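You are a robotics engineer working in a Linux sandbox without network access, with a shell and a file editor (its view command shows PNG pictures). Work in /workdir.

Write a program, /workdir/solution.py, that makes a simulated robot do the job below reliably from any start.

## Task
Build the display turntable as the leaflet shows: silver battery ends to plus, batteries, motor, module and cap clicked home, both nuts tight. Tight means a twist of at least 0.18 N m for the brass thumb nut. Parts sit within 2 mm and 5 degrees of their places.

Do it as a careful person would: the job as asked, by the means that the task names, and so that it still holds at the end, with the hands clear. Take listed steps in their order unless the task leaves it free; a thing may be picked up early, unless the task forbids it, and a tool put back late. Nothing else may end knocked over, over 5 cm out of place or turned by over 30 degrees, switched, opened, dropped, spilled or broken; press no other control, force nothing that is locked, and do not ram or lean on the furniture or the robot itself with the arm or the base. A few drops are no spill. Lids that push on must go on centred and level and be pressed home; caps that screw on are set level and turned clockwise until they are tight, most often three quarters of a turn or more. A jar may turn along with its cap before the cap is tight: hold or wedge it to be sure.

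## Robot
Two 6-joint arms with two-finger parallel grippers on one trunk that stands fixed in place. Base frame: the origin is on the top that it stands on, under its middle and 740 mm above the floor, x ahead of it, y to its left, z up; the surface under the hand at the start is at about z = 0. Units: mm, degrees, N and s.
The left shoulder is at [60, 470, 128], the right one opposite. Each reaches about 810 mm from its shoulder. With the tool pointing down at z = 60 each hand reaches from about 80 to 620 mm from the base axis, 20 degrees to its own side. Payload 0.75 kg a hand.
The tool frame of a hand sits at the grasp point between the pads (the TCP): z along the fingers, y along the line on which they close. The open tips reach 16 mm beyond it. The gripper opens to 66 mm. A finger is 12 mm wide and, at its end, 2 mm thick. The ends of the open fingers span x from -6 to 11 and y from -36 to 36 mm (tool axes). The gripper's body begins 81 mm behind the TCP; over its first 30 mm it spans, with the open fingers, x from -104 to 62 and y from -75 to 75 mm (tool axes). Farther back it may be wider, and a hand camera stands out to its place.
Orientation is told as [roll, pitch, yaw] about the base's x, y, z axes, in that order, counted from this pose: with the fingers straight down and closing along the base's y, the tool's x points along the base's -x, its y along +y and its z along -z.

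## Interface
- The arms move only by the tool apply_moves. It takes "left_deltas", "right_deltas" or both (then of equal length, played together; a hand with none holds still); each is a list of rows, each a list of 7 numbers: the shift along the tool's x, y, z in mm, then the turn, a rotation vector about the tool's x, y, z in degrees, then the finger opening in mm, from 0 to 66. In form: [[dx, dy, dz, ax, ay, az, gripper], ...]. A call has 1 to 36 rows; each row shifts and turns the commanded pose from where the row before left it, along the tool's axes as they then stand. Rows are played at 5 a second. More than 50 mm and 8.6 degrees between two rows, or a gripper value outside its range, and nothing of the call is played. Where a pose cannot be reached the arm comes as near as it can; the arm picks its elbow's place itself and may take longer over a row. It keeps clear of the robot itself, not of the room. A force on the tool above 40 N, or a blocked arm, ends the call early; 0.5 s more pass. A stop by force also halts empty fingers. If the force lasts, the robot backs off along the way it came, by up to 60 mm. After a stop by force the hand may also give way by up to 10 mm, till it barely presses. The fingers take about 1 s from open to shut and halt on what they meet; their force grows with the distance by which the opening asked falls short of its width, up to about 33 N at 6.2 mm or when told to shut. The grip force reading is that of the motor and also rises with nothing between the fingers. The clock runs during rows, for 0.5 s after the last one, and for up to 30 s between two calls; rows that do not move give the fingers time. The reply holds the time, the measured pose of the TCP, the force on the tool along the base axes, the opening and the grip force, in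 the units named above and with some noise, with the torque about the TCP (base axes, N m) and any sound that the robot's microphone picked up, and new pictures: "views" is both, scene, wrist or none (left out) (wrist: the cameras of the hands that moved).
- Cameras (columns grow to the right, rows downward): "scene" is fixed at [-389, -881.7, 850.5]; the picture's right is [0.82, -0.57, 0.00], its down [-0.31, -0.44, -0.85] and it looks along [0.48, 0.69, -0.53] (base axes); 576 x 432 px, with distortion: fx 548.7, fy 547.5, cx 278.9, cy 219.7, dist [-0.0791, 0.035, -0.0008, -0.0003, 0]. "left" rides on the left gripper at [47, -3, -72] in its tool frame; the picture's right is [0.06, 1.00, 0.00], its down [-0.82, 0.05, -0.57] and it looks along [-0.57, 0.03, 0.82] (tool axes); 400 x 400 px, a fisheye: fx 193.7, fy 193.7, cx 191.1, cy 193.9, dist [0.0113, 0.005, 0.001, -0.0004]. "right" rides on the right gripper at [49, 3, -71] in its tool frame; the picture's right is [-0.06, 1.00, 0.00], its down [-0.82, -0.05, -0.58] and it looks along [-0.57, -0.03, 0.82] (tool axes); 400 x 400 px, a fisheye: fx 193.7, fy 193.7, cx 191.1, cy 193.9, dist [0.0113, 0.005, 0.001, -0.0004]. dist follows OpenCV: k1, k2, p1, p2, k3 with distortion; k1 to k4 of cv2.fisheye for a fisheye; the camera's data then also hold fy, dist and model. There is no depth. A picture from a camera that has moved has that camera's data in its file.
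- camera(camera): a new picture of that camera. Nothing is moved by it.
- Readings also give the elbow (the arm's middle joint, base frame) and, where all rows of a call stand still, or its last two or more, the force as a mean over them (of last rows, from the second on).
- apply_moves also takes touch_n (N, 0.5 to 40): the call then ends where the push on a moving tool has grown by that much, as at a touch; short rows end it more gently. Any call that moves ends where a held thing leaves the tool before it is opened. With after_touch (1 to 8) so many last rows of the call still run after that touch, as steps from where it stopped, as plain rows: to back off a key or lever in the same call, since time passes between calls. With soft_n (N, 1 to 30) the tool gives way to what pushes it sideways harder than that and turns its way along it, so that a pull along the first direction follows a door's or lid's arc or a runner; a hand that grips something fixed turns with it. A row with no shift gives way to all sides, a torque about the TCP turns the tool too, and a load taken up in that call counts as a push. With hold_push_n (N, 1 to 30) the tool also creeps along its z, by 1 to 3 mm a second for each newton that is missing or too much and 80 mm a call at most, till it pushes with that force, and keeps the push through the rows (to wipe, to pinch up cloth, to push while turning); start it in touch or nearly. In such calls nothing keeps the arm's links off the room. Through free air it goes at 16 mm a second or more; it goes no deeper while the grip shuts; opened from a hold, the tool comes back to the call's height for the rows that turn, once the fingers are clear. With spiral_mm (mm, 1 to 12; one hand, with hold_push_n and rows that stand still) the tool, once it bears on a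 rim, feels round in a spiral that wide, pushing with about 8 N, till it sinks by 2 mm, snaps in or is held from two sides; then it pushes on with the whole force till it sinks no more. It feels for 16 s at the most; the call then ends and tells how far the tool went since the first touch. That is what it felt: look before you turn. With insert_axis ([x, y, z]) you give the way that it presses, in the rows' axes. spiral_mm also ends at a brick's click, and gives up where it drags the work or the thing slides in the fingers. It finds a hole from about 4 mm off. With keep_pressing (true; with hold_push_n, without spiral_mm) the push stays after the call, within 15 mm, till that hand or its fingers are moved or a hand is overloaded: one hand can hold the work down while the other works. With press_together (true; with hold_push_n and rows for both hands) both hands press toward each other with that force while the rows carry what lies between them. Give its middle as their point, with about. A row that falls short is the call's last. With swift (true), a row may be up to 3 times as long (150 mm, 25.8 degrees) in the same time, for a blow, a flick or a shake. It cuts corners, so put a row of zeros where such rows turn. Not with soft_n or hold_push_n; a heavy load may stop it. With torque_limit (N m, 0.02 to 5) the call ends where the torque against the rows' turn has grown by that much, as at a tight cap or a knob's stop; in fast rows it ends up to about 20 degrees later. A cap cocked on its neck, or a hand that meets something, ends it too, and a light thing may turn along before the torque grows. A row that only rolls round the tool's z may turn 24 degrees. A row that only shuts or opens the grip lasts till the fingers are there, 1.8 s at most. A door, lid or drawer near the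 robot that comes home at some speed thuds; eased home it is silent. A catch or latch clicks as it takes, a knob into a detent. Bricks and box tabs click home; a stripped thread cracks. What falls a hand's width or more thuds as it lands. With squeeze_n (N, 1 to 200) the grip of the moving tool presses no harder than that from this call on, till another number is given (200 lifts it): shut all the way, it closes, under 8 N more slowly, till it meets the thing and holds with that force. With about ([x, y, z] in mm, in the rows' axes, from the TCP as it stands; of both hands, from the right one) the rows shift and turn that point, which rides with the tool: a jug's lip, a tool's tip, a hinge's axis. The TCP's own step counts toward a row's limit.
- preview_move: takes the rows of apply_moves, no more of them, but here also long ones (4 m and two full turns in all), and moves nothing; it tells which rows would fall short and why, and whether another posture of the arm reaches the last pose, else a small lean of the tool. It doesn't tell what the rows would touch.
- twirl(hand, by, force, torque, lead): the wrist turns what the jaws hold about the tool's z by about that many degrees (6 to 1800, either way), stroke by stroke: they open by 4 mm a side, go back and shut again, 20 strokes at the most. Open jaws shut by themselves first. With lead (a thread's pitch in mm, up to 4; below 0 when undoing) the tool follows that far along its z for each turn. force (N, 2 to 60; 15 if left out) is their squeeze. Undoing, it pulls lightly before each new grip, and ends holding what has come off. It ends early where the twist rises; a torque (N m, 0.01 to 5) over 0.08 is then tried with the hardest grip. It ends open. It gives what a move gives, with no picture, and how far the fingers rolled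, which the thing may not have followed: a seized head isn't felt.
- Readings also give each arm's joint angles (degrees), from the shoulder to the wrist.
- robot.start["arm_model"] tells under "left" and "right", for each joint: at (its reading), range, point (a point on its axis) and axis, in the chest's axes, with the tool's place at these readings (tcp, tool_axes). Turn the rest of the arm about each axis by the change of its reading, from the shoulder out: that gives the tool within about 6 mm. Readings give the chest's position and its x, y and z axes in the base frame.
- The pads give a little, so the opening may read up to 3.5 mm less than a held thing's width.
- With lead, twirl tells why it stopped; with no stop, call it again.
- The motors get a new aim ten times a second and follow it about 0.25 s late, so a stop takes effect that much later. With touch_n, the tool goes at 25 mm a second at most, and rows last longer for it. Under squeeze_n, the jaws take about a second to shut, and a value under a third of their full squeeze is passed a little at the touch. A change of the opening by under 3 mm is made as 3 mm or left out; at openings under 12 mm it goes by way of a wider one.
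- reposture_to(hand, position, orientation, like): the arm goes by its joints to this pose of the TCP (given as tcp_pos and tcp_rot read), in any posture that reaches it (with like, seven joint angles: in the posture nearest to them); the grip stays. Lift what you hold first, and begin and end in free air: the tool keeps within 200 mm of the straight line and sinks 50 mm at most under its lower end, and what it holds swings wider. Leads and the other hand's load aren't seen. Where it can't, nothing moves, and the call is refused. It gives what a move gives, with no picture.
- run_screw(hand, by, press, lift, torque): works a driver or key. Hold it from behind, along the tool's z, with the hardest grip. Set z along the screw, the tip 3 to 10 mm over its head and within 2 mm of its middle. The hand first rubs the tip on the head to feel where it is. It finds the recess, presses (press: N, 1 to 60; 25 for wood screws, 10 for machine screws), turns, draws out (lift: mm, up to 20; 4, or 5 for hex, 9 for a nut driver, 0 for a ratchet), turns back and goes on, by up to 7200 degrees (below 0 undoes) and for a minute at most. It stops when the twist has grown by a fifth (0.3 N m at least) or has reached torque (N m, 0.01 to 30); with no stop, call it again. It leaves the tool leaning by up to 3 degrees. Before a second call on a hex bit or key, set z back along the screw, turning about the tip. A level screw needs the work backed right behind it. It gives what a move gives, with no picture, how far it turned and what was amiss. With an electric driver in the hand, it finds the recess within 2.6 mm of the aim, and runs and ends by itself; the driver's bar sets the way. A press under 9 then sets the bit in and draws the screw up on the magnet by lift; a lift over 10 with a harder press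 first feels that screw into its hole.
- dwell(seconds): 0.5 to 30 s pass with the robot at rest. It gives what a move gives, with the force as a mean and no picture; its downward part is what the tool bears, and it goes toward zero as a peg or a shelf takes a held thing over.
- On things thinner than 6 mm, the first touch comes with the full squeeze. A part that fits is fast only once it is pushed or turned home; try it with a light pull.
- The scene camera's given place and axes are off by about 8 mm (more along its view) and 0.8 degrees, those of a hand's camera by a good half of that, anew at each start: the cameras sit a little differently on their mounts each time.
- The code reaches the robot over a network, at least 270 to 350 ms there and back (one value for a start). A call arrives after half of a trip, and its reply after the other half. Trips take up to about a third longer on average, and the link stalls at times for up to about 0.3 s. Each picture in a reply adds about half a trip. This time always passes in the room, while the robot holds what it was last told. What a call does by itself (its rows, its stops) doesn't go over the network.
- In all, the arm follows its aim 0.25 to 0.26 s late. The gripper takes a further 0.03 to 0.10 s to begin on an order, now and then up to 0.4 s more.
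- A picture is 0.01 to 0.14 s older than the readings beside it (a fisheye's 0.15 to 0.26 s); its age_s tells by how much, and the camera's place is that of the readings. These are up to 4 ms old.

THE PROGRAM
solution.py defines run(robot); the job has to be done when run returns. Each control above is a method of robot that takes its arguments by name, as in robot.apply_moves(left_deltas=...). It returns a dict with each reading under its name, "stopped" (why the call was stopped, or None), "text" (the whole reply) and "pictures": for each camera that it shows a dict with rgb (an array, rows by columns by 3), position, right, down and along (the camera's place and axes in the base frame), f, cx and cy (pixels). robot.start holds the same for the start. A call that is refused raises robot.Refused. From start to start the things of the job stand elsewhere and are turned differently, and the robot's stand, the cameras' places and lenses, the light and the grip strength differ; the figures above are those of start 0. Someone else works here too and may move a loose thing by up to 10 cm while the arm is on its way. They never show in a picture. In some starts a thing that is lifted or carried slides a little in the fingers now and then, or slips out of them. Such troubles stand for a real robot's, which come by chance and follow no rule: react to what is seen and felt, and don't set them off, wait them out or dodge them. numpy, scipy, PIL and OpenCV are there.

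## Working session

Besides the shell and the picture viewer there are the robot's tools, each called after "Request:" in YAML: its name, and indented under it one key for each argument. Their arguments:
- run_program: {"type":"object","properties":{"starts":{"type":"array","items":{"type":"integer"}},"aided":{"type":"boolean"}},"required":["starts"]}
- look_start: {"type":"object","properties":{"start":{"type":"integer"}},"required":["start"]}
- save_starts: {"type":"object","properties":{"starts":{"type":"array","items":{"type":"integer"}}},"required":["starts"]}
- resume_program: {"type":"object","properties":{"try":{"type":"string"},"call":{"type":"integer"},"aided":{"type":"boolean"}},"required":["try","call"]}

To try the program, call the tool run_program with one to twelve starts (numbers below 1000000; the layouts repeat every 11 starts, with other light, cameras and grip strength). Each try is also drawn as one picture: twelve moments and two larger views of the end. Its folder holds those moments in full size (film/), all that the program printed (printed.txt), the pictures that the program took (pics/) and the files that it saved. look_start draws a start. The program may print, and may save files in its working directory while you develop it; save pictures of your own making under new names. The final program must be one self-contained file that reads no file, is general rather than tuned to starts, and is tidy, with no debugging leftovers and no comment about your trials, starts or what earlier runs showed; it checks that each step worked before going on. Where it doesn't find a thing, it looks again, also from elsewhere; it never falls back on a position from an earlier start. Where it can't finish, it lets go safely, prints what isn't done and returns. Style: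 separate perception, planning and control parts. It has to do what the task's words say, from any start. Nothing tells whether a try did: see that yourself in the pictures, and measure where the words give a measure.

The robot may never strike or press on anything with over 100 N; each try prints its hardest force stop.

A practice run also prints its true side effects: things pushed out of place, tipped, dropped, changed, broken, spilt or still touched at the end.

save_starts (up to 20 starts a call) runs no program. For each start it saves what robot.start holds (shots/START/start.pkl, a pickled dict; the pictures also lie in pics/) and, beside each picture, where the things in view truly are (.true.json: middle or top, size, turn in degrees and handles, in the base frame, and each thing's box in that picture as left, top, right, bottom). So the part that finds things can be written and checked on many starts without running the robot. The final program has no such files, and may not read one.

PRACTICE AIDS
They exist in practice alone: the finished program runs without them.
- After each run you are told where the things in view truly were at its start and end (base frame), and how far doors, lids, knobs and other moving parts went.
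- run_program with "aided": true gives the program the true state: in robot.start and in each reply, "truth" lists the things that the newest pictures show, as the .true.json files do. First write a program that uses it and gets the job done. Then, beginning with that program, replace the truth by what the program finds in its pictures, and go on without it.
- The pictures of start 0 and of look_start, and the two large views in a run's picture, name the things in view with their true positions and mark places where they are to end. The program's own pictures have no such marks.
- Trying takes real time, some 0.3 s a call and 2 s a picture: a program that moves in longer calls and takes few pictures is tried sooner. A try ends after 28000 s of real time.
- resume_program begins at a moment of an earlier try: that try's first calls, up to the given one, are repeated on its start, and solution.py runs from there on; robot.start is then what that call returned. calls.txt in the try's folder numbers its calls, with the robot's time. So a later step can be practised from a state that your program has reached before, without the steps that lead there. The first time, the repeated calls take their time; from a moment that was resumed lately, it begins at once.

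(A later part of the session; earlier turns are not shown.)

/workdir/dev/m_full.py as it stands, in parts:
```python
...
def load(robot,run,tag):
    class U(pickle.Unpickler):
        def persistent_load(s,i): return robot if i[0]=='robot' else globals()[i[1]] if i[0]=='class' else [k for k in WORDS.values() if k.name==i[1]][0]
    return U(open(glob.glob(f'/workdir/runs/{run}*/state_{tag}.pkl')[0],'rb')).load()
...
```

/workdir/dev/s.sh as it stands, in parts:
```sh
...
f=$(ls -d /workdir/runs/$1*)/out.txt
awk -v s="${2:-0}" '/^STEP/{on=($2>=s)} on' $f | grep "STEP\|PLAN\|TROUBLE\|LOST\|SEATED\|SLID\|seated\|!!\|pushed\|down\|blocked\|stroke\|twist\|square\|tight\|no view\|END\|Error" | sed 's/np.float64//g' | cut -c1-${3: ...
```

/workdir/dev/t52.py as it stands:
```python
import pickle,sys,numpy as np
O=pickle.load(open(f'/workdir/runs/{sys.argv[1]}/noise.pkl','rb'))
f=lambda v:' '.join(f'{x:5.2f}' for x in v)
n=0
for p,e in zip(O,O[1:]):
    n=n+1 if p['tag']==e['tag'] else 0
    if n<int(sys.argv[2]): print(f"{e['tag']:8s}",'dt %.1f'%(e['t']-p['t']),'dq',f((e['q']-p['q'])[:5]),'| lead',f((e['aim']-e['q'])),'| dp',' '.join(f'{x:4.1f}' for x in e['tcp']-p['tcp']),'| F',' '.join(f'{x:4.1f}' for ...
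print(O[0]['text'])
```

```bash
cd /workdir/dev; python3 t52.py 034_start17 30 | grep "dq" | cut -c1-140
```

```text
j4       dt 1.5 dq -0.05  0.09 -0.04 -0.00 -0.05 | lead -0.35 -0.32 -0.28  0.01  0.16 -0.25 | dp  0.6 -0.1 -0.5 | F  0.1 -1.1  3.3
j4       dt 1.4 dq -0.08 -0.03  0.10 -0.00 -0.07 | lead -0.27 -0.29 -0.38  0.01  0.29 -0.16 | dp  0.4  0.5 -0.3 | F  0.2 -1.1  2.7
j4       dt 1.5 dq  0.03  0.03 -0.00 -0.06  0.05 | lead -0.30 -0.32 -0.38  0.07  0.30 -0.20 | dp -0.1  0.1 -0.2 | F -0.4 -0.9  2.4
j4       dt 1.5 dq -0.06  0.03  0.02  0.08  0.02 | lead -0.23 -0.34 -0.40 -0.00  0.35 -0.13 | dp  0.1  0.2 -0.3 | F  0.0 -0.8  2.1
j4       dt 1.4 dq -0.07  0.11 -0.03 -0.01  0.41 | lead -0.17 -0.46 -0.37  0.01 -0.01 -0.06 | dp -0.3  1.3 -0.7 | F -1.7  1.2  0.8
j4       dt 1.4 dq -0.02 -0.03  0.08 -0.00 -0.05 | lead -0.15 -0.43 -0.46  0.01  0.10 -0.04 | dp  0.0  0.2 -0.2 | F -1.6  1.3  0.5
j4       dt 1.5 dq -0.01  0.01 -0.00 -0.00 -0.01 | lead -0.14 -0.44 -0.46  0.01  0.18 -0.03 | dp  0.1  0.0 -0.1 | F -2.2  1.8  0.1
j4       dt 1.4 dq -0.01 -0.02  0.06 -0.00 -0.05 | lead -0.13 -0.43 -0.52  0.01  0.28 -0.03 | dp  0.0  0.1 -0.2 | F  0.2 -1.8  1.9
j4       dt 1.5 dq -0.03  0.02  0.01  0.17  0.23 | lead -0.10 -0.45 -0.52 -0.16  0.11  0.01 | dp -0.8  0.4 -0.2 | F -1.5  1.0  0.3
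j4       dt 1.5 dq  0.01  0.05 -0.04 -0.06  0.06 | lead -0.11 -0.50 -0.48 -0.10  0.11 -0.00 | dp  0.1  0.1 -0.2 | F -1.7  1.4  0.4
j4       dt 1.4 dq -0.07 -0.01  0.04 -0.00 -0.02 | lead -0.04 -0.49 -0.52 -0.10  0.19  0.07 | dp  0.4  0.4 -0.1 | F -0.5 -0.7  1.2
j4       dt 1.5 dq  0.01 -0.01  0.02  0.00 -0.01 | lead -0.05 -0.48 -0.54 -0.10  0.26  0.06 | dp -0.1  0.0  0.0 | F  1.5 -2.3  2.4
j4       dt 1.5 dq -0.04  0.03  0.01  0.08  0.02 | lead -0.00 -0.51 -0.56 -0.17  0.30  0.11 | dp  0.0  0.1 -0.3 | F  1.0 -2.0  2.3
j4       dt 1.5 dq  0.03  0.07 -0.01 -0.14  0.60 | lead -0.03 -0.58 -0.54 -0.03 -0.24  0.09 | dp -1.0  1.7 -0.4 | F -2.4  3.0 -0.9
j4       dt 1.4 dq  0.00  0.00  0.00  0.00  0.00 | lead -0.03 -0.58 -0.54 -0.03 -0.18  0.09 | dp  0.0  0.0  0.0 | F -1.5  1.9 -0.1
j4       dt 1.4 dq -0.01  0.01 -0.00 -0.00 -0.01 | lead -0.02 -0.59 -0.54 -0.03 -0.11  0.10 | dp  0.1  0.0 -0.1 | F -2.0  2.0 -0.6
j4       dt 1.5 dq -0.01  0.01 -0.02 -0.00  0.01 | lead -0.01 -0.61 -0.52 -0.03 -0.05  0.11 | dp  0.1  0.0  0.0 | F -1.6  2.0 -0.6
j4       dt 1.5 dq  0.00  0.00  0.00  0.00  0.00 | lead -0.01 -0.61 -0.52 -0.03  0.01  0.11 | dp  0.0  0.0  0.0 | F  0.3 -0.8  0.8
j4       dt 1.4 dq -0.01 -0.02  0.04 -0.00 -0.03 | lead -0.00 -0.59 -0.56 -0.03  0.09  0.12 | dp  0.0  0.1 -0.1 | F  1.0 -0.8  0.9
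j4       dt 1.5 dq -0.01 -0.02  0.02 -0.00 -0.01 | lead  0.01 -0.58 -0.59 -0.03  0.16  0.13 | dp  0.0  0.1  0.0 | F -0.5  0.2  0.2
j4       dt 1.4 dq  0.00  0.00  0.02  0.00 -0.02 | lead  0.01 -0.58 -0.61 -0.03  0.24  0.13 | dp  0.0  0.0 -0.1 | F -0.8  0.0 -0.0
j4       dt 1.5 dq -0.04  0.04 -0.06  0.08  0.08 | lead  0.04 -0.62 -0.54 -0.11  0.22  0.16 | dp  0.0  0.0  0.0 | F -0.4  0.1  0.0
j4       dt 1.5 dq  0.00  0.00  0.00  0.00  0.00 | lead  0.04 -0.62 -0.54 -0.11  0.28  0.16 | dp  0.0  0.0  0.0 | F -0.6  0.6 -0.1
j4       dt 1.4 dq  0.02 -0.03  0.04  0.06  0.55 | lead  0.02 -0.59 -0.58 -0.17 -0.21  0.15 | dp -1.6  1.4  0.1 | F -3.5  4.1 -1.7
j4       dt 1.5 dq -0.00  0.03 -0.04 -0.00  0.01 | lead  0.02 -0.62 -0.54 -0.17 -0.17  0.16 | dp  0.1 -0.1  0.0 | F -3.0  3.1 -1.4
j4       dt 1.4 dq -0.01  0.01 -0.04 -0.00  0.02 | lead  0.03 -0.63 -0.50 -0.17 -0.13  0.17 | dp  0.1  0.0  0.1 | F -2.7  2.8 -1.1
j4       dt 1.5 dq  0.00 -0.04  0.08 -0.02 -0.17 | lead  0.03 -0.59 -0.58 -0.16  0.10  0.16 | dp  0.2 -0.2 -0.1 | F -0.6  0.5  0.8
j4       dt 1.4 dq -0.01  0.01 -0.00 -0.00 -0.01 | lead  0.04 -0.61 -0.58 -0.16  0.18  0.17 | dp  0.1  0.0 -0.1 | F -0.1 -0.5  1.3
j4       dt 1.5 dq -0.03  0.07 -0.04 -0.00 -0.03 | lead  0.07 -0.67 -0.53 -0.16  0.26  0.20 | dp  0.4 -0.1 -0.3 | F  1.8 -2.7  2.2
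j4       dt 1.4 dq -0.00  0.00  0.02  0.00 -0.02 | lead  0.07 -0.68 -0.55 -0.16  0.34  0.11 | dp  0.0  0.0 -0.1 | F  0.3 -1.1  0.2
reset    dt 2.4 dq  0.02 -0.33 -0.51 -0.02 -1.22 | lead  0.06 -0.34 -0.04 -0.14 -0.24  0.16 | dp  3.5 -4.5  5.0 | F  0.7 -1.2  2.6
j5       dt 1.5 dq -0.01  0.04  0.05 -0.00 -0.09 | lead  0.07 -0.39 -0.09 -0.14 -0.15  0.27 | dp  0.2 -0.1 -0.6 | F  0.6 -0.9  2.7
j5       dt 1.5 dq -0.02  0.09  0.06  0.02 -0.01 | lead  0.08 -0.48 -0.15 -0.16 -0.14  0.39 | dp  0.0  0.1 -1.0 | F  0.4 -0.3  2.6
j5       dt 1.4 dq  0.03  0.06 -0.04 -0.06  0.07 | lead  0.06 -0.53 -0.11 -0.09 -0.20  0.46 | dp  0.0  0.0 -0.2 | F -1.1  1.7  0.6
j5       dt 1.5 dq -0.01  0.01  0.25  0.05 -0.48 | lead  0.06 -0.55 -0.35 -0.15  0.28  0.17 | dp  0.4 -0.7 -1.4 | F  2.3 -2.3  2.9
j5       dt 1.4 dq  0.00 -0.03  0.10 -0.00 -0.07 | lead  0.06 -0.52 -0.45 -0.15  0.35  0.27 | dp -0.1  0.1 -0.3 | F  2.4 -2.6  2.6
j5       dt 1.5 dq -0.01  0.07 -0.07  0.02  0.13 | lead  0.07 -0.59 -0.38 -0.16  0.21  0.37 | dp -0.1  0.1 -0.2 | F  2.0 -2.2  2.1
j5       dt 1.4 dq -0.01 -0.04  0.10 -0.00 -0.06 | lead  0.07 -0.55 -0.49 -0.16  0.27  0.48 | dp -0.1  0.2 -0.2 | F  1.7 -2.2  2.4
j5       dt 1.5 dq  0.01  0.25 -0.09 -0.09  0.77 | lead  0.06 -0.80 -0.40 -0.07 -0.50  0.28 | dp -1.1  1.8 -1.4 | F -4.3  6.4 -2.7
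j5       dt 1.4 dq  0.01  0.04 -0.10  0.00  0.06 | lead  0.06 -0.84 -0.30 -0.07 -0.56  0.37 | dp  0.1 -0.2  0.2 | F -5.4  6.7 -3.0
j5       dt 1.5 dq -0.00  0.01 -0.05 -0.08 -0.16 | lead  0.06 -0.85 -0.24  0.01 -0.40 -0.03 | dp  0.7 -0.4  0.2 | F -1.9  3.2 -0.6
j5       dt 1.5 dq  0.04 -0.03  0.02 -0.08 -0.05 | lead  0.01 -0.82 -0.27  0.09 -0.35  0.02 | dp  0.0 -0.1  0.1 | F -1.6  2.4 -0.6
j5       dt 1.4 dq  0.01  0.02 -0.02  0.00  0.01 | lead  0.01 -0.84 -0.24  0.09 -0.36  0.11 | dp  0.0 -0.1  0.0 | F -1.5  2.1 -0.4
j5       dt 1.5 dq -0.00  0.03 -0.02 -0.00 -0.01 | lead  0.01 -0.87 -0.22  0.09 -0.35  0.22 | dp  0.1 -0.1 -0.1 | F  0.7 -0.8  0.9
j5       dt 1.4 dq  0.01 -0.01  0.02  0.00 -0.01 | lead -0.00 -0.86 -0.24  0.09 -0.34  0.30 | dp -0.1  0.0  0.0 | F  1.0 -0.8  1.1
j5       dt 1.5 dq  0.00  0.00  0.02  0.00 -0.02 | lead -0.00 -0.86 -0.26  0.09 -0.33  0.40 | dp  0.0  0.0 -0.1 | F  0.7 -0.8  1.0
j5       dt 1.5 dq -0.03 -0.07  0.14  0.17 -0.44 | lead  0.02 -0.79 -0.39 -0.08  0.12  0.23 | dp  0.3 -1.0 -0.2 | F  1.4 -1.5  1.5
j5       dt 1.5 dq -0.01 -0.02  0.04 -0.00 -0.03 | lead  0.03 -0.77 -0.43 -0.08  0.15  0.34 | dp  0.0  0.1 -0.1 | F  1.6 -2.1  1.3
j5       dt 1.4 dq  0.02  0.04 -0.04 -0.05  0.08 | lead  0.02 -0.81 -0.39 -0.02  0.07  0.12 | dp  0.0  0.1 -0.1 | F  2.3 -2.5  1.7
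j5       dt 1.4 dq -0.03  0.03 -0.03  0.08  0.05 | lead  0.04 -0.84 -0.37 -0.10  0.01  0.25 | dp -0.1  0.0 -0.1 | F  1.7 -2.4  1.7
j5       dt 1.5 dq  0.00 -0.03  0.08  0.00 -0.05 | lead  0.04 -0.82 -0.45 -0.10  0.06  0.35 | dp -0.1  0.1 -0.2 | F  2.0 -2.1  1.2
reset    dt 2.4 dq  0.03 -0.48 -0.38  0.05  0.28 | lead  0.01 -0.34 -0.07 -0.15 -0.22 -0.38 | dp -0.4 -0.1  5.6 | F  0.9 -1.6  2.9
j4+k5    dt 1.6 dq  0.01  0.07  0.09 -0.20 -0.06 | lead  0.00 -0.41 -0.16  0.05 -0.09 -0.49 | dp  0.5  0.4 -1.0 | F -0.3  0.5  1.7
j4+k5    dt 1.7 dq -0.03  0.12 -0.02  0.23  0.09 | lead  0.03 -0.53 -0.13 -0.18 -0.12 -0.26 | dp -0.5 -0.3 -0.8 | F  0.4 -0.8  2.8
j4+k5    dt 1.6 dq  0.03  0.13  0.12 -0.09  0.19 | lead  0.01 -0.66 -0.26 -0.09 -0.25 -0.18 | dp -0.5  0.8 -1.6 | F -2.0  2.0  0.1
j4+k5    dt 1.6 dq  0.00  0.03  0.01 -0.01 -0.18 | lead  0.00 -0.69 -0.26 -0.08 -0.01 -0.49 | dp  0.4 -0.5 -0.3 | F  1.6 -2.6  2.5
j4+k5    dt 1.6 dq -0.03 -0.02  0.26  0.06 -0.32 | lead  0.03 -0.67 -0.52 -0.14  0.37 -0.46 | dp  0.1 -0.1 -1.2 | F  2.9 -3.8  2.6
j4+k5    dt 1.7 dq -0.01  0.06 -0.08  0.14  0.64 | lead  0.04 -0.74 -0.44 -0.28 -0.21 -0.14 | dp -1.5  1.2  0.0 | F -2.5  2.5 -1.4
j4+k5    dt 1.6 dq -0.00 -0.09  0.18 -0.12 -0.57 | lead  0.04 -0.64 -0.62 -0.15  0.42 -0.45 | dp  1.1 -0.7 -0.3 | F  2.6 -3.8  2.6
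j4+k5    dt 1.7 dq  0.03  0.03 -0.00 -0.06  0.05 | lead  0.01 -0.67 -0.62 -0.09  0.43 -0.48 | dp -0.1  0.1 -0.2 | F  1.9 -2.8  1.7
j4+k5    dt 1.7 dq -0.05  0.03 -0.02  0.15  0.76 | lead  0.06 -0.70 -0.60 -0.25 -0.27 -0.12 | dp -1.7  1.9  0.0 | F -2.0  1.5 -0.9
j4+k5    dt 1.7 dq  0.04 -0.02  0.04 -0.19 -0.42 | lead  0.02 -0.68 -0.64 -0.06  0.21 -0.26 | dp  1.1 -0.8 -0.1 | F  1.5 -2.2  1.5
j4+k5    dt 1.7 dq -0.01  0.03 -0.07 -0.02  0.54 | lead  0.03 -0.71 -0.56 -0.04 -0.27 -0.15 | dp -0.9  1.3  0.2 | F -3.1  3.3 -2.1
j4+k5    dt 1.6 dq -0.01 -0.01  0.05 -0.03 -0.32 | lead  0.04 -0.70 -0.62 -0.01  0.11 -0.25 | dp  0.7 -0.6 -0.2 | F -2.0  2.1 -1.1
j4+k5    dt 1.7 dq -0.01 -0.05  0.07 -0.00 -0.02 | lead  0.04 -0.65 -0.68 -0.01  0.19 -0.24 | dp -0.1  0.2  0.0 | F -0.5  0.4 -0.3
j4+k5    dt 1.6 dq -0.01  0.01 -0.03  0.03  0.30 | lead  0.05 -0.66 -0.65 -0.04 -0.05 -0.03 | dp -0.6  0.7  0.1 | F -1.5  1.7 -0.5
j4+k5    dt 1.7 dq  0.01  0.02 -0.02  0.16  0.13 | lead  0.05 -0.68 -0.63 -0.20 -0.11 -0.13 | dp -0.7 -0.1  0.0 | F -1.6  1.7 -1.0
j4+k5    dt 1.7 dq -0.00  0.05 -0.09 -0.07  0.12 | lead  0.05 -0.73 -0.54 -0.13 -0.17  0.08 | dp  0.2  0.2  0.1 | F -2.5  2.9 -1.6
j4+k5    dt 1.6 dq -0.03 -0.01 -0.02 -0.05  0.11 | lead  0.08 -0.71 -0.53 -0.07 -0.22 -0.10 | dp  0.1  0.5  0.2 | F -3.0  3.0 -1.3
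j4+k5    dt 1.7 dq  0.00  0.02 -0.02 -0.07 -0.07 | lead  0.08 -0.74 -0.51 -0.00 -0.09 -0.20 | dp  0.4 -0.1 -0.1 | F -0.8  0.4 -0.3
j4+k5    dt 1.6 dq -0.05  0.03 -0.04  0.08  0.07 | lead  0.12 -0.77 -0.47 -0.08 -0.11 -0.25 | dp  0.0  0.1  0.0 | F -0.5  0.3  0.3
j4+k5    dt 1.7 dq  0.03  0.03 -0.04 -0.06  0.09 | lead  0.09 -0.79 -0.43 -0.02 -0.13 -0.18 | dp -0.1  0.1  0.0 | F -0.4  0.4 -0.2
reset    dt 2.3 dq  0.03 -0.44 -0.41 -0.01 -1.07 | lead  0.06 -0.36 -0.02 -0.00 -0.26 -0.04 | dp  2.8 -3.8  5.3 | F  0.7 -1.1  2.6
j3+k5    dt 1.6 dq -0.01  0.04  0.25  0.08 -0.23 | lead  0.07 -0.40 -0.27 -0.03 -0.04 -0.43 | dp -0.2 -0.1 -1.6 | F  0.6 -0.8  2.4
j3+k5    dt 1.7 dq -0.03  0.03  0.01  0.22  0.00 | lead  0.10 -0.43 -0.28 -0.18 -0.04 -0.29 | dp -0.4 -0.3 -0.3 | F  0.5 -0.6  2.5
j3+k5    dt 1.6 dq  0.03  0.04  0.00 -0.14 -0.02 | lead  0.08 -0.47 -0.28  0.02 -0.01 -0.32 | dp  0.3  0.1 -0.3 | F  0.7 -0.6  1.8
j3+k5    dt 1.7 dq  0.01 -0.02  0.07  0.22 -0.01 | lead  0.07 -0.44 -0.35 -0.14 -0.01 -0.42 | dp -0.8 -0.3 -0.2 | F -0.4  0.7  1.1
j3+k5    dt 1.6 dq -0.01 -0.04  0.50  0.06 -0.53 | lead  0.08 -0.40 -0.85 -0.14  0.53 -0.31 | dp -0.1 -0.1 -2.3 | F  2.4 -3.1  2.1
j3+k5    dt 1.7 dq  0.02  0.02 -0.03  0.11  0.35 | lead  0.06 -0.43 -0.82 -0.20  0.18 -0.32 | dp -1.1  0.5  0.0 | F -0.8  0.8  0.6
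j3+k5    dt 1.6 dq -0.01  0.07 -0.08  0.02  0.15 | lead  0.07 -0.50 -0.74 -0.16  0.03 -0.42 | dp -0.1  0.1 -0.1 | F -2.0  1.9 -0.7
j3+k5    dt 1.7 dq -0.00 -0.02  0.03  0.02  0.13 | lead  0.07 -0.48 -0.76 -0.11 -0.10 -0.51 | dp -0.4  0.4  0.0 | F -2.8  3.7 -1.8
j3+k5    dt 1.6 dq  0.04 -0.01  0.01 -0.02 -0.14 | lead  0.03 -0.48 -0.77 -0.03  0.03 -0.36 | dp  0.1 -0.5  0.0 | F -3.7  4.6 -1.9
j3+k5    dt 1.6 dq -0.01 -0.00  0.04  0.02  0.10 | lead  0.04 -0.48 -0.81  0.00 -0.06 -0.54 | dp -0.3  0.4 -0.2 | F -2.6  3.9 -1.4
j3+k5    dt 1.7 dq  0.01  0.03 -0.03  0.26 -0.18 | lead  0.03 -0.51 -0.78 -0.19  0.11 -0.35 | dp -0.3 -1.2 -0.1 | F -0.5  0.7  0.2
j3+k5    dt 1.6 dq  0.03  0.03 -0.02 -0.06  0.07 | lead -0.00 -0.54 -0.76 -0.07  0.04 -0.38 | dp -0.1  0.1 -0.1 | F -0.4  0.5  0.6
j3+k5    dt 1.7 dq -0.03 -0.01  0.02  0.08  0.05 | lead  0.03 -0.52 -0.79 -0.09 -0.01 -0.44 | dp -0.2  0.2  0.0 | F -1.8  1.6 -0.5
j3+k5    dt 1.6 dq -0.01  0.04 -0.04  0.04 -0.22 | lead  0.04 -0.56 -0.75 -0.08  0.21 -0.34 | dp  0.5 -0.8 -0.1 | F -2.6  3.4 -0.9
j3+k5    dt 1.7 dq  0.00  0.00  0.02 -0.00 -0.02 | lead  0.03 -0.56 -0.76 -0.01  0.22 -0.24 | dp  0.0  0.0 -0.1 | F  0.6 -0.8  0.7
j3+k5    dt 1.7 dq  0.04  0.01  0.00 -0.06  0.06 | lead -0.00 -0.57 -0.76  0.10  0.16 -0.48 | dp -0.2  0.1 -0.1 | F -1.1  1.6 -0.4
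j3+k5    dt 1.6 dq -0.01  0.01 -0.07  0.28  0.03 | lead  0.00 -0.59 -0.69 -0.11  0.13 -0.27 | dp -0.6 -0.7  0.3 | F -0.2 -0.2  0.8
j3+k5    dt 1.6 dq -0.01 -0.04  0.08 -0.00 -0.04 | lead  0.01 -0.54 -0.78 -0.05  0.17 -0.26 | dp -0.1  0.2 -0.1 | F  0.5 -0.5  0.4
j3+k5    dt 1.7 dq  0.00  0.03 -0.04  0.02  0.15 | lead  0.01 -0.57 -0.74 -0.02  0.03 -0.47 | dp -0.3  0.2  0.0 | F -1.7  2.2 -0.9
j3+k5    dt 1.6 dq -0.02  0.03 -0.03  0.22  0.04 | lead  0.02 -0.60 -0.71 -0.17 -0.01 -0.35 | dp -0.5 -0.4 -0.1 | F  0.4 -0.4  0.9
reset    dt 2.4 dq -0.02 -0.27 -0.67 -1.09  0.22 | lead  0.04 -0.33 -0.04 -0.28 -0.24 -0.16 | dp  3.9  1.4  5.5 | F  0.3 -0.4  2.8
z+k5     dt 1.6 dq  0.04  0.30  0.39 -0.46 -0.42 | lead -0.00 -0.63 -0.29  0.18  0.05 -0.30 | dp  1.3  0.5 -4.3 | F  1.2 -1.2  2.5
z+k5     dt 1.6 dq  0.00 -0.01  0.13  0.14 -0.14 | lead -0.00 -0.62 -0.29  0.04  0.05 -0.40 | dp -0.4 -0.3 -0.6 | F  1.9 -3.0  2.8
z+k5     dt 1.7 dq  0.01  0.04  0.05  0.08 -0.03 | lead -0.01 -0.66 -0.22 -0.04 -0.05 -0.31 | dp -0.3 -0.2 -0.6 | F  0.7 -1.0  1.0
z+k5     dt 1.6 dq  0.01 -0.02  0.24 -0.01 -0.36 | lead -0.02 -0.63 -0.32 -0.03  0.18 -0.62 | dp  0.2 -0.3 -1.1 | F  2.2 -3.0  2.6
z+k5     dt 1.8 dq  0.00 -0.04  0.19  0.14 -0.17 | lead -0.03 -0.59 -0.38 -0.16  0.21 -0.42 | dp -0.5 -0.2 -0.7 | F  2.4 -3.7  2.6
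z+k5     dt 1.6 dq -0.03  0.05 -0.04 -0.11  0.28 | lead  0.01 -0.65 -0.22 -0.06 -0.20 -0.39 | dp  0.0  1.0 -0.2 | F  0.0  0.1  0.6
z+k5     dt 1.7 dq  0.03 -0.02  0.10 -0.05 -0.50 | lead -0.03 -0.62 -0.19 -0.01  0.17 -0.42 | dp  0.8 -1.1 -0.4 | F  1.3 -2.0  2.7
z+k5     dt 1.6 dq -0.01  0.08 -0.11 -0.03  0.39 | lead -0.01 -0.70  0.05  0.02 -0.35 -0.41 | dp -0.4  0.8  0.0 | F -1.6  1.8  0.6
z+k5     dt 1.6 dq  0.01 -0.02  0.14  0.18 -0.36 | lead -0.02 -0.68  0.04 -0.16 -0.13 -0.31 | dp -0.1 -1.0 -0.6 | F  1.0 -1.7  2.6
z+k5     dt 1.7 dq -0.02  0.03  0.43 -0.11 -0.17 | lead -0.00 -0.71 -0.26 -0.05 -0.09 -0.20 | dp -0.2  1.1 -2.5 | F  0.4 -0.6  1.1
z+k5     dt 1.6 dq -0.02 -0.02  0.07  0.05 -0.27 | lead  0.02 -0.68 -0.20 -0.10  0.04 -0.37 | dp  0.4 -0.5 -0.2 | F  0.7 -1.6  1.4
z+k5     dt 1.7 dq  0.01  0.02  0.13  0.09  0.05 | lead  0.01 -0.69 -0.21 -0.19 -0.15 -0.17 | dp -0.7  0.3 -0.8 | F  0.2 -0.5  0.9
z+k5     dt 1.7 dq -0.02  0.02 -0.01  0.05 -0.23 | lead  0.03 -0.70 -0.07 -0.24 -0.05 -0.45 | dp  0.5 -0.7 -0.1 | F  2.1 -2.8  2.6
z+k5     dt 1.7 dq  0.02 -0.06  0.14 -0.22 -0.13 | lead  0.01 -0.64 -0.08 -0.02 -0.05 -0.18 | dp  0.4  0.5 -0.3 | F  0.2 -0.5  1.4
z+k5     dt 1.6 dq  0.01 -0.05  0.48  0.10 -0.23 | lead  0.00 -0.58 -0.44 -0.12  0.04 -0.19 | dp -1.0  0.6 -2.1 | F  0.2 -0.8  1.0
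z+k5     dt 1.7 dq -0.01  0.02  0.02 -0.00 -0.03 | lead  0.01 -0.59 -0.33 -0.12 -0.06 -0.18 | dp  0.1  0.0 -0.2 | F  1.5 -2.0  1.6
z+k5     dt 1.7 dq  0.04  0.06 -0.01 -0.03 -0.33 | lead -0.03 -0.64 -0.20 -0.08  0.14 -0.22 | dp  0.6 -1.1 -0.4 | F  2.2 -3.2  2.9
z+k5     dt 1.6 dq -0.05  0.06  0.02  0.02  0.07 | lead  0.02 -0.69 -0.09 -0.10 -0.06 -0.17 | dp  0.1  0.4 -0.5 | F  0.6 -0.8  1.3
z+k5     dt 1.6 dq  0.01 -0.03  0.22  0.16 -0.06 | lead  0.01 -0.65 -0.19 -0.26 -0.13 -0.27 | dp -0.9  0.1 -0.9 | F -1.9  1.5 -0.0
z+k5     dt 1.7 dq -0.02 -0.02  0.26 -0.38 -0.41 | lead  0.03 -0.62 -0.32  0.12  0.15 -0.28 | dp  1.4  0.6 -1.2 | F  1.2 -1.7  2.1
z+k5     dt 1.6 dq -0.01  0.00  0.05  0.14 -0.07 | lead  0.04 -0.62 -0.25 -0.02  0.09 -0.16 | dp -0.3 -0.3 -0.3 | F  2.0 -3.0  2.6
z+k5     dt 1.7 dq  0.02  0.03 -0.02  0.08  0.05 | lead  0.02 -0.64 -0.11 -0.10 -0.09 -0.27 | dp -0.4 -0.2 -0.1 | F  1.2 -1.9  1.8
z+k5     dt 1.6 dq -0.01 -0.00  0.29 -0.06 -0.21 | lead  0.03 -0.63 -0.28 -0.04 -0.01 -0.36 | dp  0.0  0.5 -1.5 | F  0.6 -0.3  1.5
z+k5     dt 1.7 dq  0.00 -0.01  0.23  0.12 -0.37 | lead  0.03 -0.61 -0.38 -0.16  0.23 -0.36 | dp -0.1 -0.6 -1.1 | F  1.1 -1.9  2.0
reset    dt 2.4 dq -0.01 -0.46 -3.33 -0.04  3.51 | lead  0.03 -0.27 -0.08 -0.13 -0.13 -0.26 | dp  0.0  0.3 20.9 | F  0.4 -0.9  2.4
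z        dt 1.4 dq  0.00  0.11  0.13  0.00 -0.24 | lead  0.03 -0.38 -0.08 -0.13 -0.02 -0.26 | dp  0.3 -0.4 -1.5 | F  0.1 -0.5  2.5
z        dt 1.5 dq  0.01  0.04  0.32  0.02 -0.22 | lead  0.03 -0.42 -0.27 -0.15  0.07 -0.27 | dp -0.3  0.2 -2.0 | F  1.4 -1.8  3.1
z        dt 1.4 dq -0.01 -0.04  0.25 -0.00 -0.21 | lead  0.03 -0.38 -0.39 -0.15  0.15 -0.26 | dp -0.1  0.2 -1.0 | F  1.6 -1.7  2.8
z        dt 1.5 dq  0.00  0.08  0.02  0.00 -0.10 | lead  0.03 -0.45 -0.28 -0.15  0.11 -0.27 | dp  0.2 -0.3 -0.7 | F  1.4 -1.8  2.8
z        dt 1.5 dq -0.03 -0.01  0.15 -0.00 -0.14 | lead  0.05 -0.44 -0.31 -0.15  0.12 -0.24 | dp  0.1  0.2 -0.7 | F  1.5 -1.5  3.1
z        dt 1.5 dq  0.02 -0.05  0.28  0.00 -0.23 | lead  0.03 -0.39 -0.45 -0.15  0.22 -0.26 | dp -0.3  0.1 -1.1 | F  1.6 -1.9  3.0
z        dt 1.4 dq  0.03  0.03  0.01 -0.06  0.03 | lead  0.00 -0.41 -0.34 -0.08  0.05 -0.29 | dp -0.1  0.1 -0.3 | F  1.0 -2.0  2.8
z        dt 1.5 dq -0.03  0.01  0.12  0.06 -0.21 | lead  0.03 -0.42 -0.33 -0.15  0.13 -0.26 | dp  0.2 -0.2 -0.7 | F  1.3 -1.8  2.9
z        dt 1.4 dq -0.01 -0.03  0.28 -0.00 -0.24 | lead  0.04 -0.38 -0.48 -0.15  0.24 -0.25 | dp -0.1  0.2 -1.2 | F  1.8 -2.0  3.3
z        dt 1.5 dq  0.03  0.03 -0.00 -0.06  0.05 | lead  0.01 -0.40 -0.35 -0.08  0.06 -0.28 | dp -0.1  0.1 -0.2 | F  0.1 -0.7  2.0
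z        dt 1.4 dq -0.01  0.08 -0.04  0.06 -0.12 | lead  0.02 -0.48 -0.18 -0.15  0.04 -0.27 | dp  0.3 -0.6 -0.4 | F  1.1 -1.6  2.9
z        dt 1.5 dq -0.02 -0.03  0.10 -0.00 -0.07 | lead  0.04 -0.45 -0.16 -0.15 -0.02 -0.26 | dp  0.0  0.2 -0.3 | F  1.0 -1.8  2.6
z        dt 1.6 dq  0.02  0.00  0.33 -0.06 -0.25 | lead  0.01 -0.44 -0.35 -0.08  0.10 -0.28 | dp -0.2  0.3 -1.7 | F  1.7 -2.2  2.9
z        dt 1.4 dq  0.00  0.00  0.05  0.00 -0.06 | lead  0.01 -0.44 -0.28 -0.08  0.02 -0.28 | dp  0.0  0.0 -0.3 | F  0.4 -1.0  2.1
z        dt 1.4 dq -0.04  0.06  0.15  0.06 -0.28 | lead  0.06 -0.49 -0.30 -0.15  0.17 -0.23 | dp  0.4 -0.3 -1.2 | F  1.2 -2.2  2.8
z        dt 1.4 dq  0.00 -0.02  0.09  0.00 -0.07 | lead  0.05 -0.46 -0.27 -0.15  0.11 -0.24 | dp -0.1  0.1 -0.3 | F  1.5 -1.8  2.9
z        dt 1.4 dq  0.05 -0.05  0.45 -0.06 -0.33 | lead  0.01 -0.41 -0.60 -0.08  0.30 -0.29 | dp -0.5  0.4 -2.0 | F  1.8 -2.9  2.8
z        dt 1.5 dq -0.01  0.05 -0.01 -0.00 -0.04 | lead  0.02 -0.45 -0.46 -0.08  0.21 -0.27 | dp  0.2 -0.1 -0.3 | F  0.9 -1.8  2.3
z        dt 1.4 dq -0.01  0.05 -0.04  0.06 -0.09 | lead  0.03 -0.49 -0.30 -0.15  0.17 -0.26 | dp  0.2 -0.5 -0.2 | F  1.1 -1.6  2.7
z        dt 1.5 dq  0.00 -0.02  0.09  0.00 -0.07 | lead  0.03 -0.46 -0.27 -0.15  0.11 -0.26 | dp -0.1  0.1 -0.3 | F  0.9 -1.6  3.0
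z        dt 1.5 dq  0.02  0.06  0.02 -0.08 -0.15 | lead  0.01 -0.51 -0.17 -0.07  0.13 -0.29 | dp  0.4 -0.3 -0.6 | F  1.1 -1.6  3.0
z        dt 1.5 dq  0.00  0.00  0.05  0.00 -0.06 | lead  0.01 -0.51 -0.10 -0.07  0.05 -0.29 | dp  0.0  0.0 -0.3 | F  0.9 -1.1  2.8
z        dt 1.4 dq -0.04 -0.00  0.24  0.02 -0.09 | lead  0.04 -0.50 -0.22 -0.08  0.01 -0.25 | dp -0.2  0.6 -1.2 | F  1.6 -2.0  2.9
z        dt 1.5 dq -0.01  0.03  0.05  0.06 -0.16 | lead  0.05 -0.52 -0.15 -0.15  0.04 -0.24 | dp  0.1 -0.4 -0.5 | F  1.2 -2.2  2.5
reset    dt 2.4 dq -0.02 -0.46 -2.87 -0.02  3.19 | lead  0.07 -0.18 -0.31 -0.13  0.01 -0.23 | dp -0.4  0.8 18.5 | F  1.0 -0.3  2.6
z3       dt 1.5 dq  0.03  0.06  0.88 -0.06 -0.85 | lead  0.03 -0.23 -0.63 -0.07  0.29 -0.26 | dp -0.1  0.1 -5.0 | F  1.3 -1.9  3.0
z3       dt 1.4 dq -0.03  0.06  0.29  0.06 -0.43 | lead  0.06 -0.27 -0.37 -0.13  0.16 -0.23 | dp  0.3 -0.4 -2.0 | F  0.8 -1.5  3.0
z3       dt 1.5 dq -0.01  0.11  0.39  0.00 -0.50 | lead  0.07 -0.36 -0.22 -0.13  0.10 -0.23 | dp  0.3 -0.3 -2.9 | F  1.2 -1.1  3.1
z3       dt 1.5 dq  0.01  0.06  0.50  0.02 -0.42 | lead  0.06 -0.40 -0.19 -0.15 -0.04 -0.23 | dp -0.3  0.2 -3.1 | F  0.6 -1.0  2.5
z3       dt 1.4 dq  0.01  0.01  0.54 -0.02 -0.69 | lead  0.05 -0.38 -0.20 -0.13  0.09 -0.24 | dp  0.2 -0.3 -2.9 | F  1.0 -1.0  2.9
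z3       dt 1.6 dq  0.04  0.03  0.48 -0.06 -0.43 | lead  0.01 -0.37 -0.16 -0.07 -0.04 -0.29 | dp -0.3  0.2 -2.7 | F  0.7 -1.3  3.0
z3       dt 1.5 dq -0.05 -0.00  0.64  0.06 -0.71 | lead  0.05 -0.32 -0.28 -0.13  0.12 -0.24 | dp  0.1  0.1 -3.3 | F  0.9 -1.5  3.0
z3       dt 1.4 dq  0.02  0.09  0.48  0.00 -0.57 | lead  0.04 -0.36 -0.26 -0.13  0.14 -0.25 | dp  0.0 -0.2 -3.2 | F  0.9 -1.0  2.5
z3       dt 1.4 dq  0.01 -0.03  0.72 -0.06 -0.61 | lead  0.02 -0.27 -0.49 -0.07  0.20 -0.27 | dp -0.4  0.7 -3.5 | F  1.2 -1.3  2.7
z3       dt 1.5 dq -0.03  0.08  0.20  0.06 -0.37 | lead  0.05 -0.30 -0.20 -0.13  0.02 -0.23 | dp  0.3 -0.4 -1.7 | F  0.7 -1.4  2.8
z3       dt 1.5 dq  0.00  0.02  0.26 -0.02 -0.42 | lead  0.05 -0.25  0.02 -0.11 -0.11 -0.24 | dp  0.3 -0.3 -1.5 | F  0.5 -0.9  3.2
z3       dt 1.4 dq -0.00 -0.01  0.79  0.02 -0.64 | lead  0.05 -0.17 -0.30 -0.13 -0.02 -0.23 | dp -0.7  0.8 -4.0 | F  0.8 -1.7  2.9
z3       dt 1.5 dq  0.03  0.11  0.34 -0.08 -0.51 | lead  0.02 -0.20 -0.17 -0.05 -0.05 -0.27 | dp  0.3 -0.3 -2.6 | F  0.8 -0.9  3.0
z3       dt 1.4 dq -0.03  0.10  0.51  0.06 -0.69 | lead  0.05 -0.22 -0.22 -0.11  0.10 -0.23 | dp  0.2 -0.2 -3.4 | F  0.2 -1.1  2.8
z3       dt 1.5 dq -0.00  0.03  0.64  0.02 -0.53 | lead  0.06 -0.15 -0.41 -0.13  0.08 -0.22 | dp -0.6  0.7 -3.5 | F  0.6 -0.9  2.7
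z3       dt 1.4 dq  0.03  0.16  0.31 -0.08 -0.53 | lead  0.03 -0.22 -0.28 -0.05  0.08 -0.26 | dp  0.4 -0.4 -2.8 | F  0.5 -0.7  2.8
```

```bash
cd /workdir/dev; python3 - <<'EOF'
import pickle,numpy as np
O=pickle.load(open('/workdir/runs/034_start17/noise.pkl','rb'))
f=lambda v:' '.join(f'{x:6.2f}' for x in v)
d=np.array([e['coarse']-e['q'] for e in O]); print(d.mean(0).round(3),d.std(0).round(3))
for e in O:
    if e['tag'] in('j5','z'): print(e['tag'],f(e['coarse']),'|',f(e['aim']),'|',f(e['T']))
EOF
python3 - <<'EOF'
import pickle
s=pickle.load(open('/workdir/shots/17/start.pkl','rb')) if __import__('os').path.exists('/workdir/shots/17/start.pkl') else None
print(s['arm_model']['left'] if s else __import__('os').listdir('/workdir/shots'))
EOF
```

```text
[ 0.013  0.003  0.015  0.003 -0.016  0.024] [0.029 0.041 0.055 0.042 0.047 0.045]
j5  51.50  15.20  75.90   0.20  89.60  51.30 |  51.52  14.81  75.77   0.04  89.46  51.57 |   0.06   0.07  -0.03
j5  51.50  15.30  75.90   0.20  89.60  51.30 |  51.52  14.81  75.77   0.04  89.46  51.67 |  -0.02   0.04  -0.07
j5  51.50  15.40  75.90   0.20  89.60  51.40 |  51.52  14.81  75.77   0.04  89.46  51.77 |  -0.06  -0.02  -0.01
j5  51.50  15.40  76.10   0.20  89.20  51.70 |  51.52  14.81  75.77   0.04  89.46  51.87 |   0.06   0.06  -0.05
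j5  51.50  15.40  76.20   0.20  89.20  51.70 |  51.52  14.81  75.77   0.04  89.46  51.97 |   0.02   0.04  -0.09
j5  51.50  15.40  76.20   0.20  89.20  51.70 |  51.52  14.81  75.77   0.04  89.46  52.07 |   0.08   0.05  -0.10
j5  51.50  15.40  76.20   0.20  89.20  51.70 |  51.52  14.81  75.77   0.04  89.46  52.17 |   0.07   0.04  -0.02
j5  51.50  15.60  76.20   0.10  90.00  52.10 |  51.52  14.81  75.77   0.04  89.46  52.27 |  -0.09   0.01  -0.08
j5  51.50  15.60  76.10   0.10  90.00  52.10 |  51.52  14.81  75.77   0.04  89.46  52.37 |  -0.12   0.00  -0.05
j5  51.50  15.60  76.10   0.00  89.80  52.50 |  51.52  14.81  75.77   0.04  89.46  52.47 |   0.02   0.06  -0.05
j5  51.50  15.60  76.10   0.00  89.80  52.50 |  51.52  14.81  75.77   0.04  89.46  52.57 |   0.01   0.08  -0.04
j5  51.50  15.60  76.10   0.00  89.80  52.50 |  51.52  14.81  75.77   0.04  89.46  52.67 |  -0.01   0.04  -0.05
j5  51.50  15.60  76.10   0.00  89.70  52.50 |  51.52  14.81  75.77   0.04  89.46  52.77 |   0.04   0.08  -0.07
j5  51.50  15.60  76.10   0.00  89.70  52.50 |  51.52  14.81  75.77   0.04  89.46  52.87 |   0.00   0.07  -0.06
j5  51.50  15.60  76.10   0.00  89.70  52.50 |  51.52  14.81  75.77   0.04  89.46  52.97 |   0.04   0.08  -0.06
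j5  51.50  15.60  76.10   0.10  89.40  52.80 |  51.52  14.81  75.77   0.04  89.46  53.07 |   0.04   0.09  -0.07
j5  51.50  15.60  76.10   0.10  89.40  52.90 |  51.52  14.81  75.77   0.04  89.46  53.17 |   0.02   0.05  -0.07
j5  51.50  15.60  76.20   0.10  89.40  53.10 |  51.52  14.81  75.77   0.04  89.46  53.27 |   0.00   0.00  -0.09
j5  51.50  15.60  76.20   0.10  89.40  53.10 |  51.52  14.81  75.77   0.04  89.46  53.37 |  -0.03   0.02  -0.11
j5  51.50  15.60  76.20   0.10  89.40  53.10 |  51.52  14.81  75.77   0.04  89.46  53.47 |  -0.02  -0.03  -0.07
z  51.50  15.20  76.00   0.20  89.30  51.80 |  51.52  14.81  75.90   0.04  89.32  51.47 |   0.05   0.07   0.05
z  51.50  15.20  76.30   0.20  89.10  51.80 |  51.52  14.81  76.03   0.04  89.19  51.47 |   0.01   0.09   0.08
z  51.50  15.20  76.60   0.20  88.90  51.80 |  51.52  14.81  76.16   0.04  89.06  51.47 |   0.04   0.08   0.05
z  51.50  15.20  76.70   0.20  88.70  51.80 |  51.52  14.82  76.29   0.04  88.93  51.47 |   0.08   0.07   0.03
z  51.50  15.20  76.80   0.20  88.60  51.80 |  51.52  14.82  76.42   0.04  88.79  51.47 |   0.04   0.07   0.02
z  51.50  15.20  77.00   0.20  88.40  51.80 |  51.52  14.82  76.55   0.04  88.66  51.47 |   0.07   0.08   0.04
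z  51.50  15.20  77.00   0.20  88.40  51.80 |  51.52  14.82  76.68   0.04  88.53  51.47 |   0.09   0.04   0.04
z  51.50  15.20  77.10   0.20  88.20  51.80 |  51.52  14.83  76.81   0.04  88.40  51.47 |   0.05   0.06   0.06
z  51.50  15.30  77.40   0.20  88.10  51.80 |  51.52  14.83  76.94   0.04  88.26  51.47 |   0.04   0.05   0.05
z  51.50  15.30  77.40   0.20  88.10  51.80 |  51.52  14.84  77.07   0.04  88.13  51.47 |   0.08   0.04   0.06
z  51.50  15.30  77.50   0.20  87.90  51.80 |  51.52  14.84  77.19   0.04  88.00  51.47 |   0.06   0.06   0.07
z  51.50  15.30  77.50   0.20  87.90  51.80 |  51.52  14.85  77.32   0.04  87.87  51.47 |   0.06   0.10   0.05
z  51.50  15.30  77.80   0.20  87.60  51.80 |  51.52  14.85  77.45   0.04  87.74  51.47 |  -0.01   0.05   0.04
z  51.50  15.30  77.80   0.20  87.60  51.80 |  51.52  14.86  77.57   0.04  87.61  51.47 |   0.04   0.05   0.04
z  51.50  15.30  78.10   0.20  87.30  51.80 |  51.52  14.86  77.70   0.04  87.48  51.47 |   0.07   0.07   0.00
z  51.50  15.30  78.10   0.20  87.30  51.70 |  51.52  14.87  77.82   0.04  87.34  51.46 |   0.05   0.07   0.00
z  51.50  15.30  78.50   0.20  87.00  51.70 |  51.52  14.87  77.95   0.04  87.21  51.46 |   0.07   0.10   0.01
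z  51.50  15.30  78.50   0.20  86.90  51.70 |  51.52  14.88  78.07   0.04  87.08  51.46 |   0.09   0.08   0.02
z  51.50  15.30  78.60   0.20  86.70  51.70 |  51.52  14.89  78.19   0.04  86.95  51.46 |   0.07   0.08   0.05
z  51.50  15.40  78.60   0.20  86.70  51.70 |  51.52  14.90  78.32   0.04  86.82  51.46 |   0.06   0.06   0.03
z  51.50  15.40  78.70   0.20  86.50  51.70 |  51.52  14.90  78.44   0.04  86.69  51.46 |   0.05   0.03   0.08
z  51.50  15.40  78.70   0.20  86.50  51.70 |  51.52  14.91  78.56   0.04  86.56  51.46 |   0.05   0.07   0.00
z  51.50  15.40  79.00   0.20  86.40  51.70 |  51.52  14.92  78.68   0.04  86.43  51.46 |   0.09   0.06   0.03
z  51.50  15.40  79.10   0.20  86.20  51.70 |  51.52  14.93  78.80   0.04  86.30  51.46 |   0.02   0.07   0.05
{'at': [56.39, 48.02, 0.0, 15.12, 0.05, 118.29, 55.97], 'range': [[-175.0, 175.0], [-104.0, 70.0], [0.0, 0.0], [2.0, 178.0], [-175.0, 175.0], [-105.0, 126.0], [-175.0, 175.0]], 'point': [[60.0, 470.0, -48.0], [60.0, 470.0, 0.0], [60.0, 470.0, 0.0], [205.5, 251.1, 156.4], [304.3, 102.5, 246.8], [353.6, 28.2, 292.0], [352.1, 30.3, 187.3]], 'axis': [[0.0, 0.0, -1.0], [0.8328, 0.5535, 0.0], [0.0, 0.0, 0.0], [0.8328, 0.5535, 0.0], [-0.4938, 0.743, -0.4519], [0.833, 0.5532, -0.0008], [0.0144, -0.0203, 0.9997]], 'slides': [False, False, False, False, False, False, False], 'tcp': [350.8, 32.3, 92.3], 'tool_axes': [[-0.9999, 0.0067, 0.0137], [0.007, 0.9998, 0.0202], [-0.0136, 0.0203, -0.9997]]}
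```

```bash
cd /workdir; awk '/^STEP/{on=($2==1||$2==5||$2==6||$2==7)} on' runs/032_start14/out.txt | grep "STEP\| at \|ERR\|down\|chassis\|pushed" | sed 's/np.float64//g; s/.*ERR/      ERR/' | cut -c1-110
```

```text
STEP 1 battery call 102 sim 267.80 wall 148.55 cpu 22.10
      ERR left battery| -0.80 0.78 -0.51 -0.79 0.80
  chassis [-0.35  0.49  0.05  0.   -0.1   0.09] 0.68 349
      ERR left battery| 0.15 0.61 -1.55 -0.61 -0.16
  at [ 0.61 -0.95 11.34]
  down 3.64 
  pushed [ 0.3   0.46 -0.66] [-0.6  1.5 13.8] snap
  chassis [ 0.33 -0.93  0.05  0.03 -0.07 -0.08] 0.62 1076
STEP 5 yellow gear call 377 sim 694.00 wall 411.37 cpu 36.94
      ERR right yellow gear| 0.01 -1.09 -0.17 0.95 -0.55
  chassis [-0.03 -0.3   0.07  0.01  0.   -0.1 ] 0.63 270
      ERR right yellow gear| -1.09 -1.44 0.92 1.78 0.25
  at [-0.03  1.87 18.25]
  down 17.17 
      ERR right yellow gear| -1.29 -1.64 1.41 2.07 0.28
  chassis [ 0.13  0.1   0.01 -0.   -0.01  0.07] 0.66 252
      ERR right yellow gear| -1.40 -1.50 1.57 2.01 0.45
  at [-0.64  0.91 17.28]
  down 17.04 
      ERR right yellow gear| -1.28 -1.97 1.77 2.35 0.11
  chassis [-0.05  0.09  0.04  0.    0.01  0.01] 0.66 244
      ERR right yellow gear| -1.91 -1.75 1.20 2.48 0.76
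  at [-0.27  0.25 17.25]
  down 16.91 
      ERR right yellow gear| -1.75 -1.41 1.34 2.10 0.79
  chassis [-0.17 -0.23  0.12 -0.03 -0.01  0.02] 0.63 244
      ERR right yellow gear| -0.83 -1.39 1.62 1.62 0.03
  at [ 0.54  2.06 17.47]
  down 17.26 
      ERR right yellow gear| -1.44 -0.92 0.95 1.52 0.78
  chassis [ 0.19  0.1  -0.01 -0.01 -0.02 -0.05] 0.65 258
      ERR right yellow gear| -1.35 -1.59 1.51 2.05 0.38
  at [ 0.56  0.8  17.06]
  down 16.93 
      ERR right yellow gear| -1.16 -1.43 1.33 1.82 0.28
  chassis [-0.11 -0.06 -0.16  0.01  0.01  0.02] 0.64 249
      ERR right yellow gear| -0.63 -1.16 1.50 1.32 -0.04
  at [ 0.49  1.59 18.13]
  down 1.27 
  chassis [ 0.2   0.34 -0.    0.04  0.06  0.08] 0.63 883
STEP 6 blue gear call 488 sim 871.30 wall 532.62 cpu 40.23
      ERR right blue gear| 0.17 -0.77 -1.98 0.58 -0.54
  chassis [-0.21 -0.19 -0.14  0.01 -0.01 -0.05] 0.63 294
      ERR right blue gear| -0.03 -0.41 -1.48 0.37 -0.18
  at [ 1.21  1.45 16.52]
  down 14.38 
      ERR right blue gear| 0.27 0.06 -0.98 -0.19 -0.21
  chassis [ 0.19  0.15 -0.05 -0.01 -0.03 -0.07] 0.61 309
      ERR right blue gear| 0.03 -0.35 -1.98 0.29 -0.20
  at [ 1.07  1.72 18.28]
  down -2.06 
  chassis [ 0.08  0.21 -0.08 -0.    0.12  0.06] 0.64 820
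STEP 7 red gear call 552 sim 971.30 wall 584.91 cpu 42.05
      ERR right red gear| 0.29 0.11 -0.76 -0.24 -0.19
  chassis [0.14 0.07 0.06 0.01 0.   0.04] 0.68 212
      ERR right red gear| -0.87 -0.50 -0.58 0.86 0.52
  at [ 0.19  2.03 16.63]
  down 15.12 
      ERR right red gear| 0.22 -0.79 -0.47 0.58 -0.59
  chassis [-0.09 -0.19  0.06 -0.01  0.01 -0.06] 0.65 219
      ERR right red gear| -0.17 0.37 -0.92 -0.24 0.34
  at [ 1.34  3.07 19.88]
  down 14.89 
      ERR right red gear| -0.58 -0.24 -1.33 0.50 0.39
  chassis [ 0.26  0.07 -0.11  0.01 -0.   -0.  ] 0.65 218
      ERR right red gear| -0.93 0.01 -0.74 0.46 0.81
  at [-0.97  0.43 14.97]
  down 13.90 
      ERR right red gear| -0.10 0.26 -0.84 -0.17 0.22
  chassis [-0.05  0.08  0.01 -0.    0.01  0.06] 0.67 211
      ERR right red gear| -0.05 -0.46 -1.11 0.42 -0.18
  at [ 1.03  2.34 17.93]
  down -1.21 
  chassis [ 0.11  0.31 -0.11 -0.02  0.1  -0.06] 0.58 881
```

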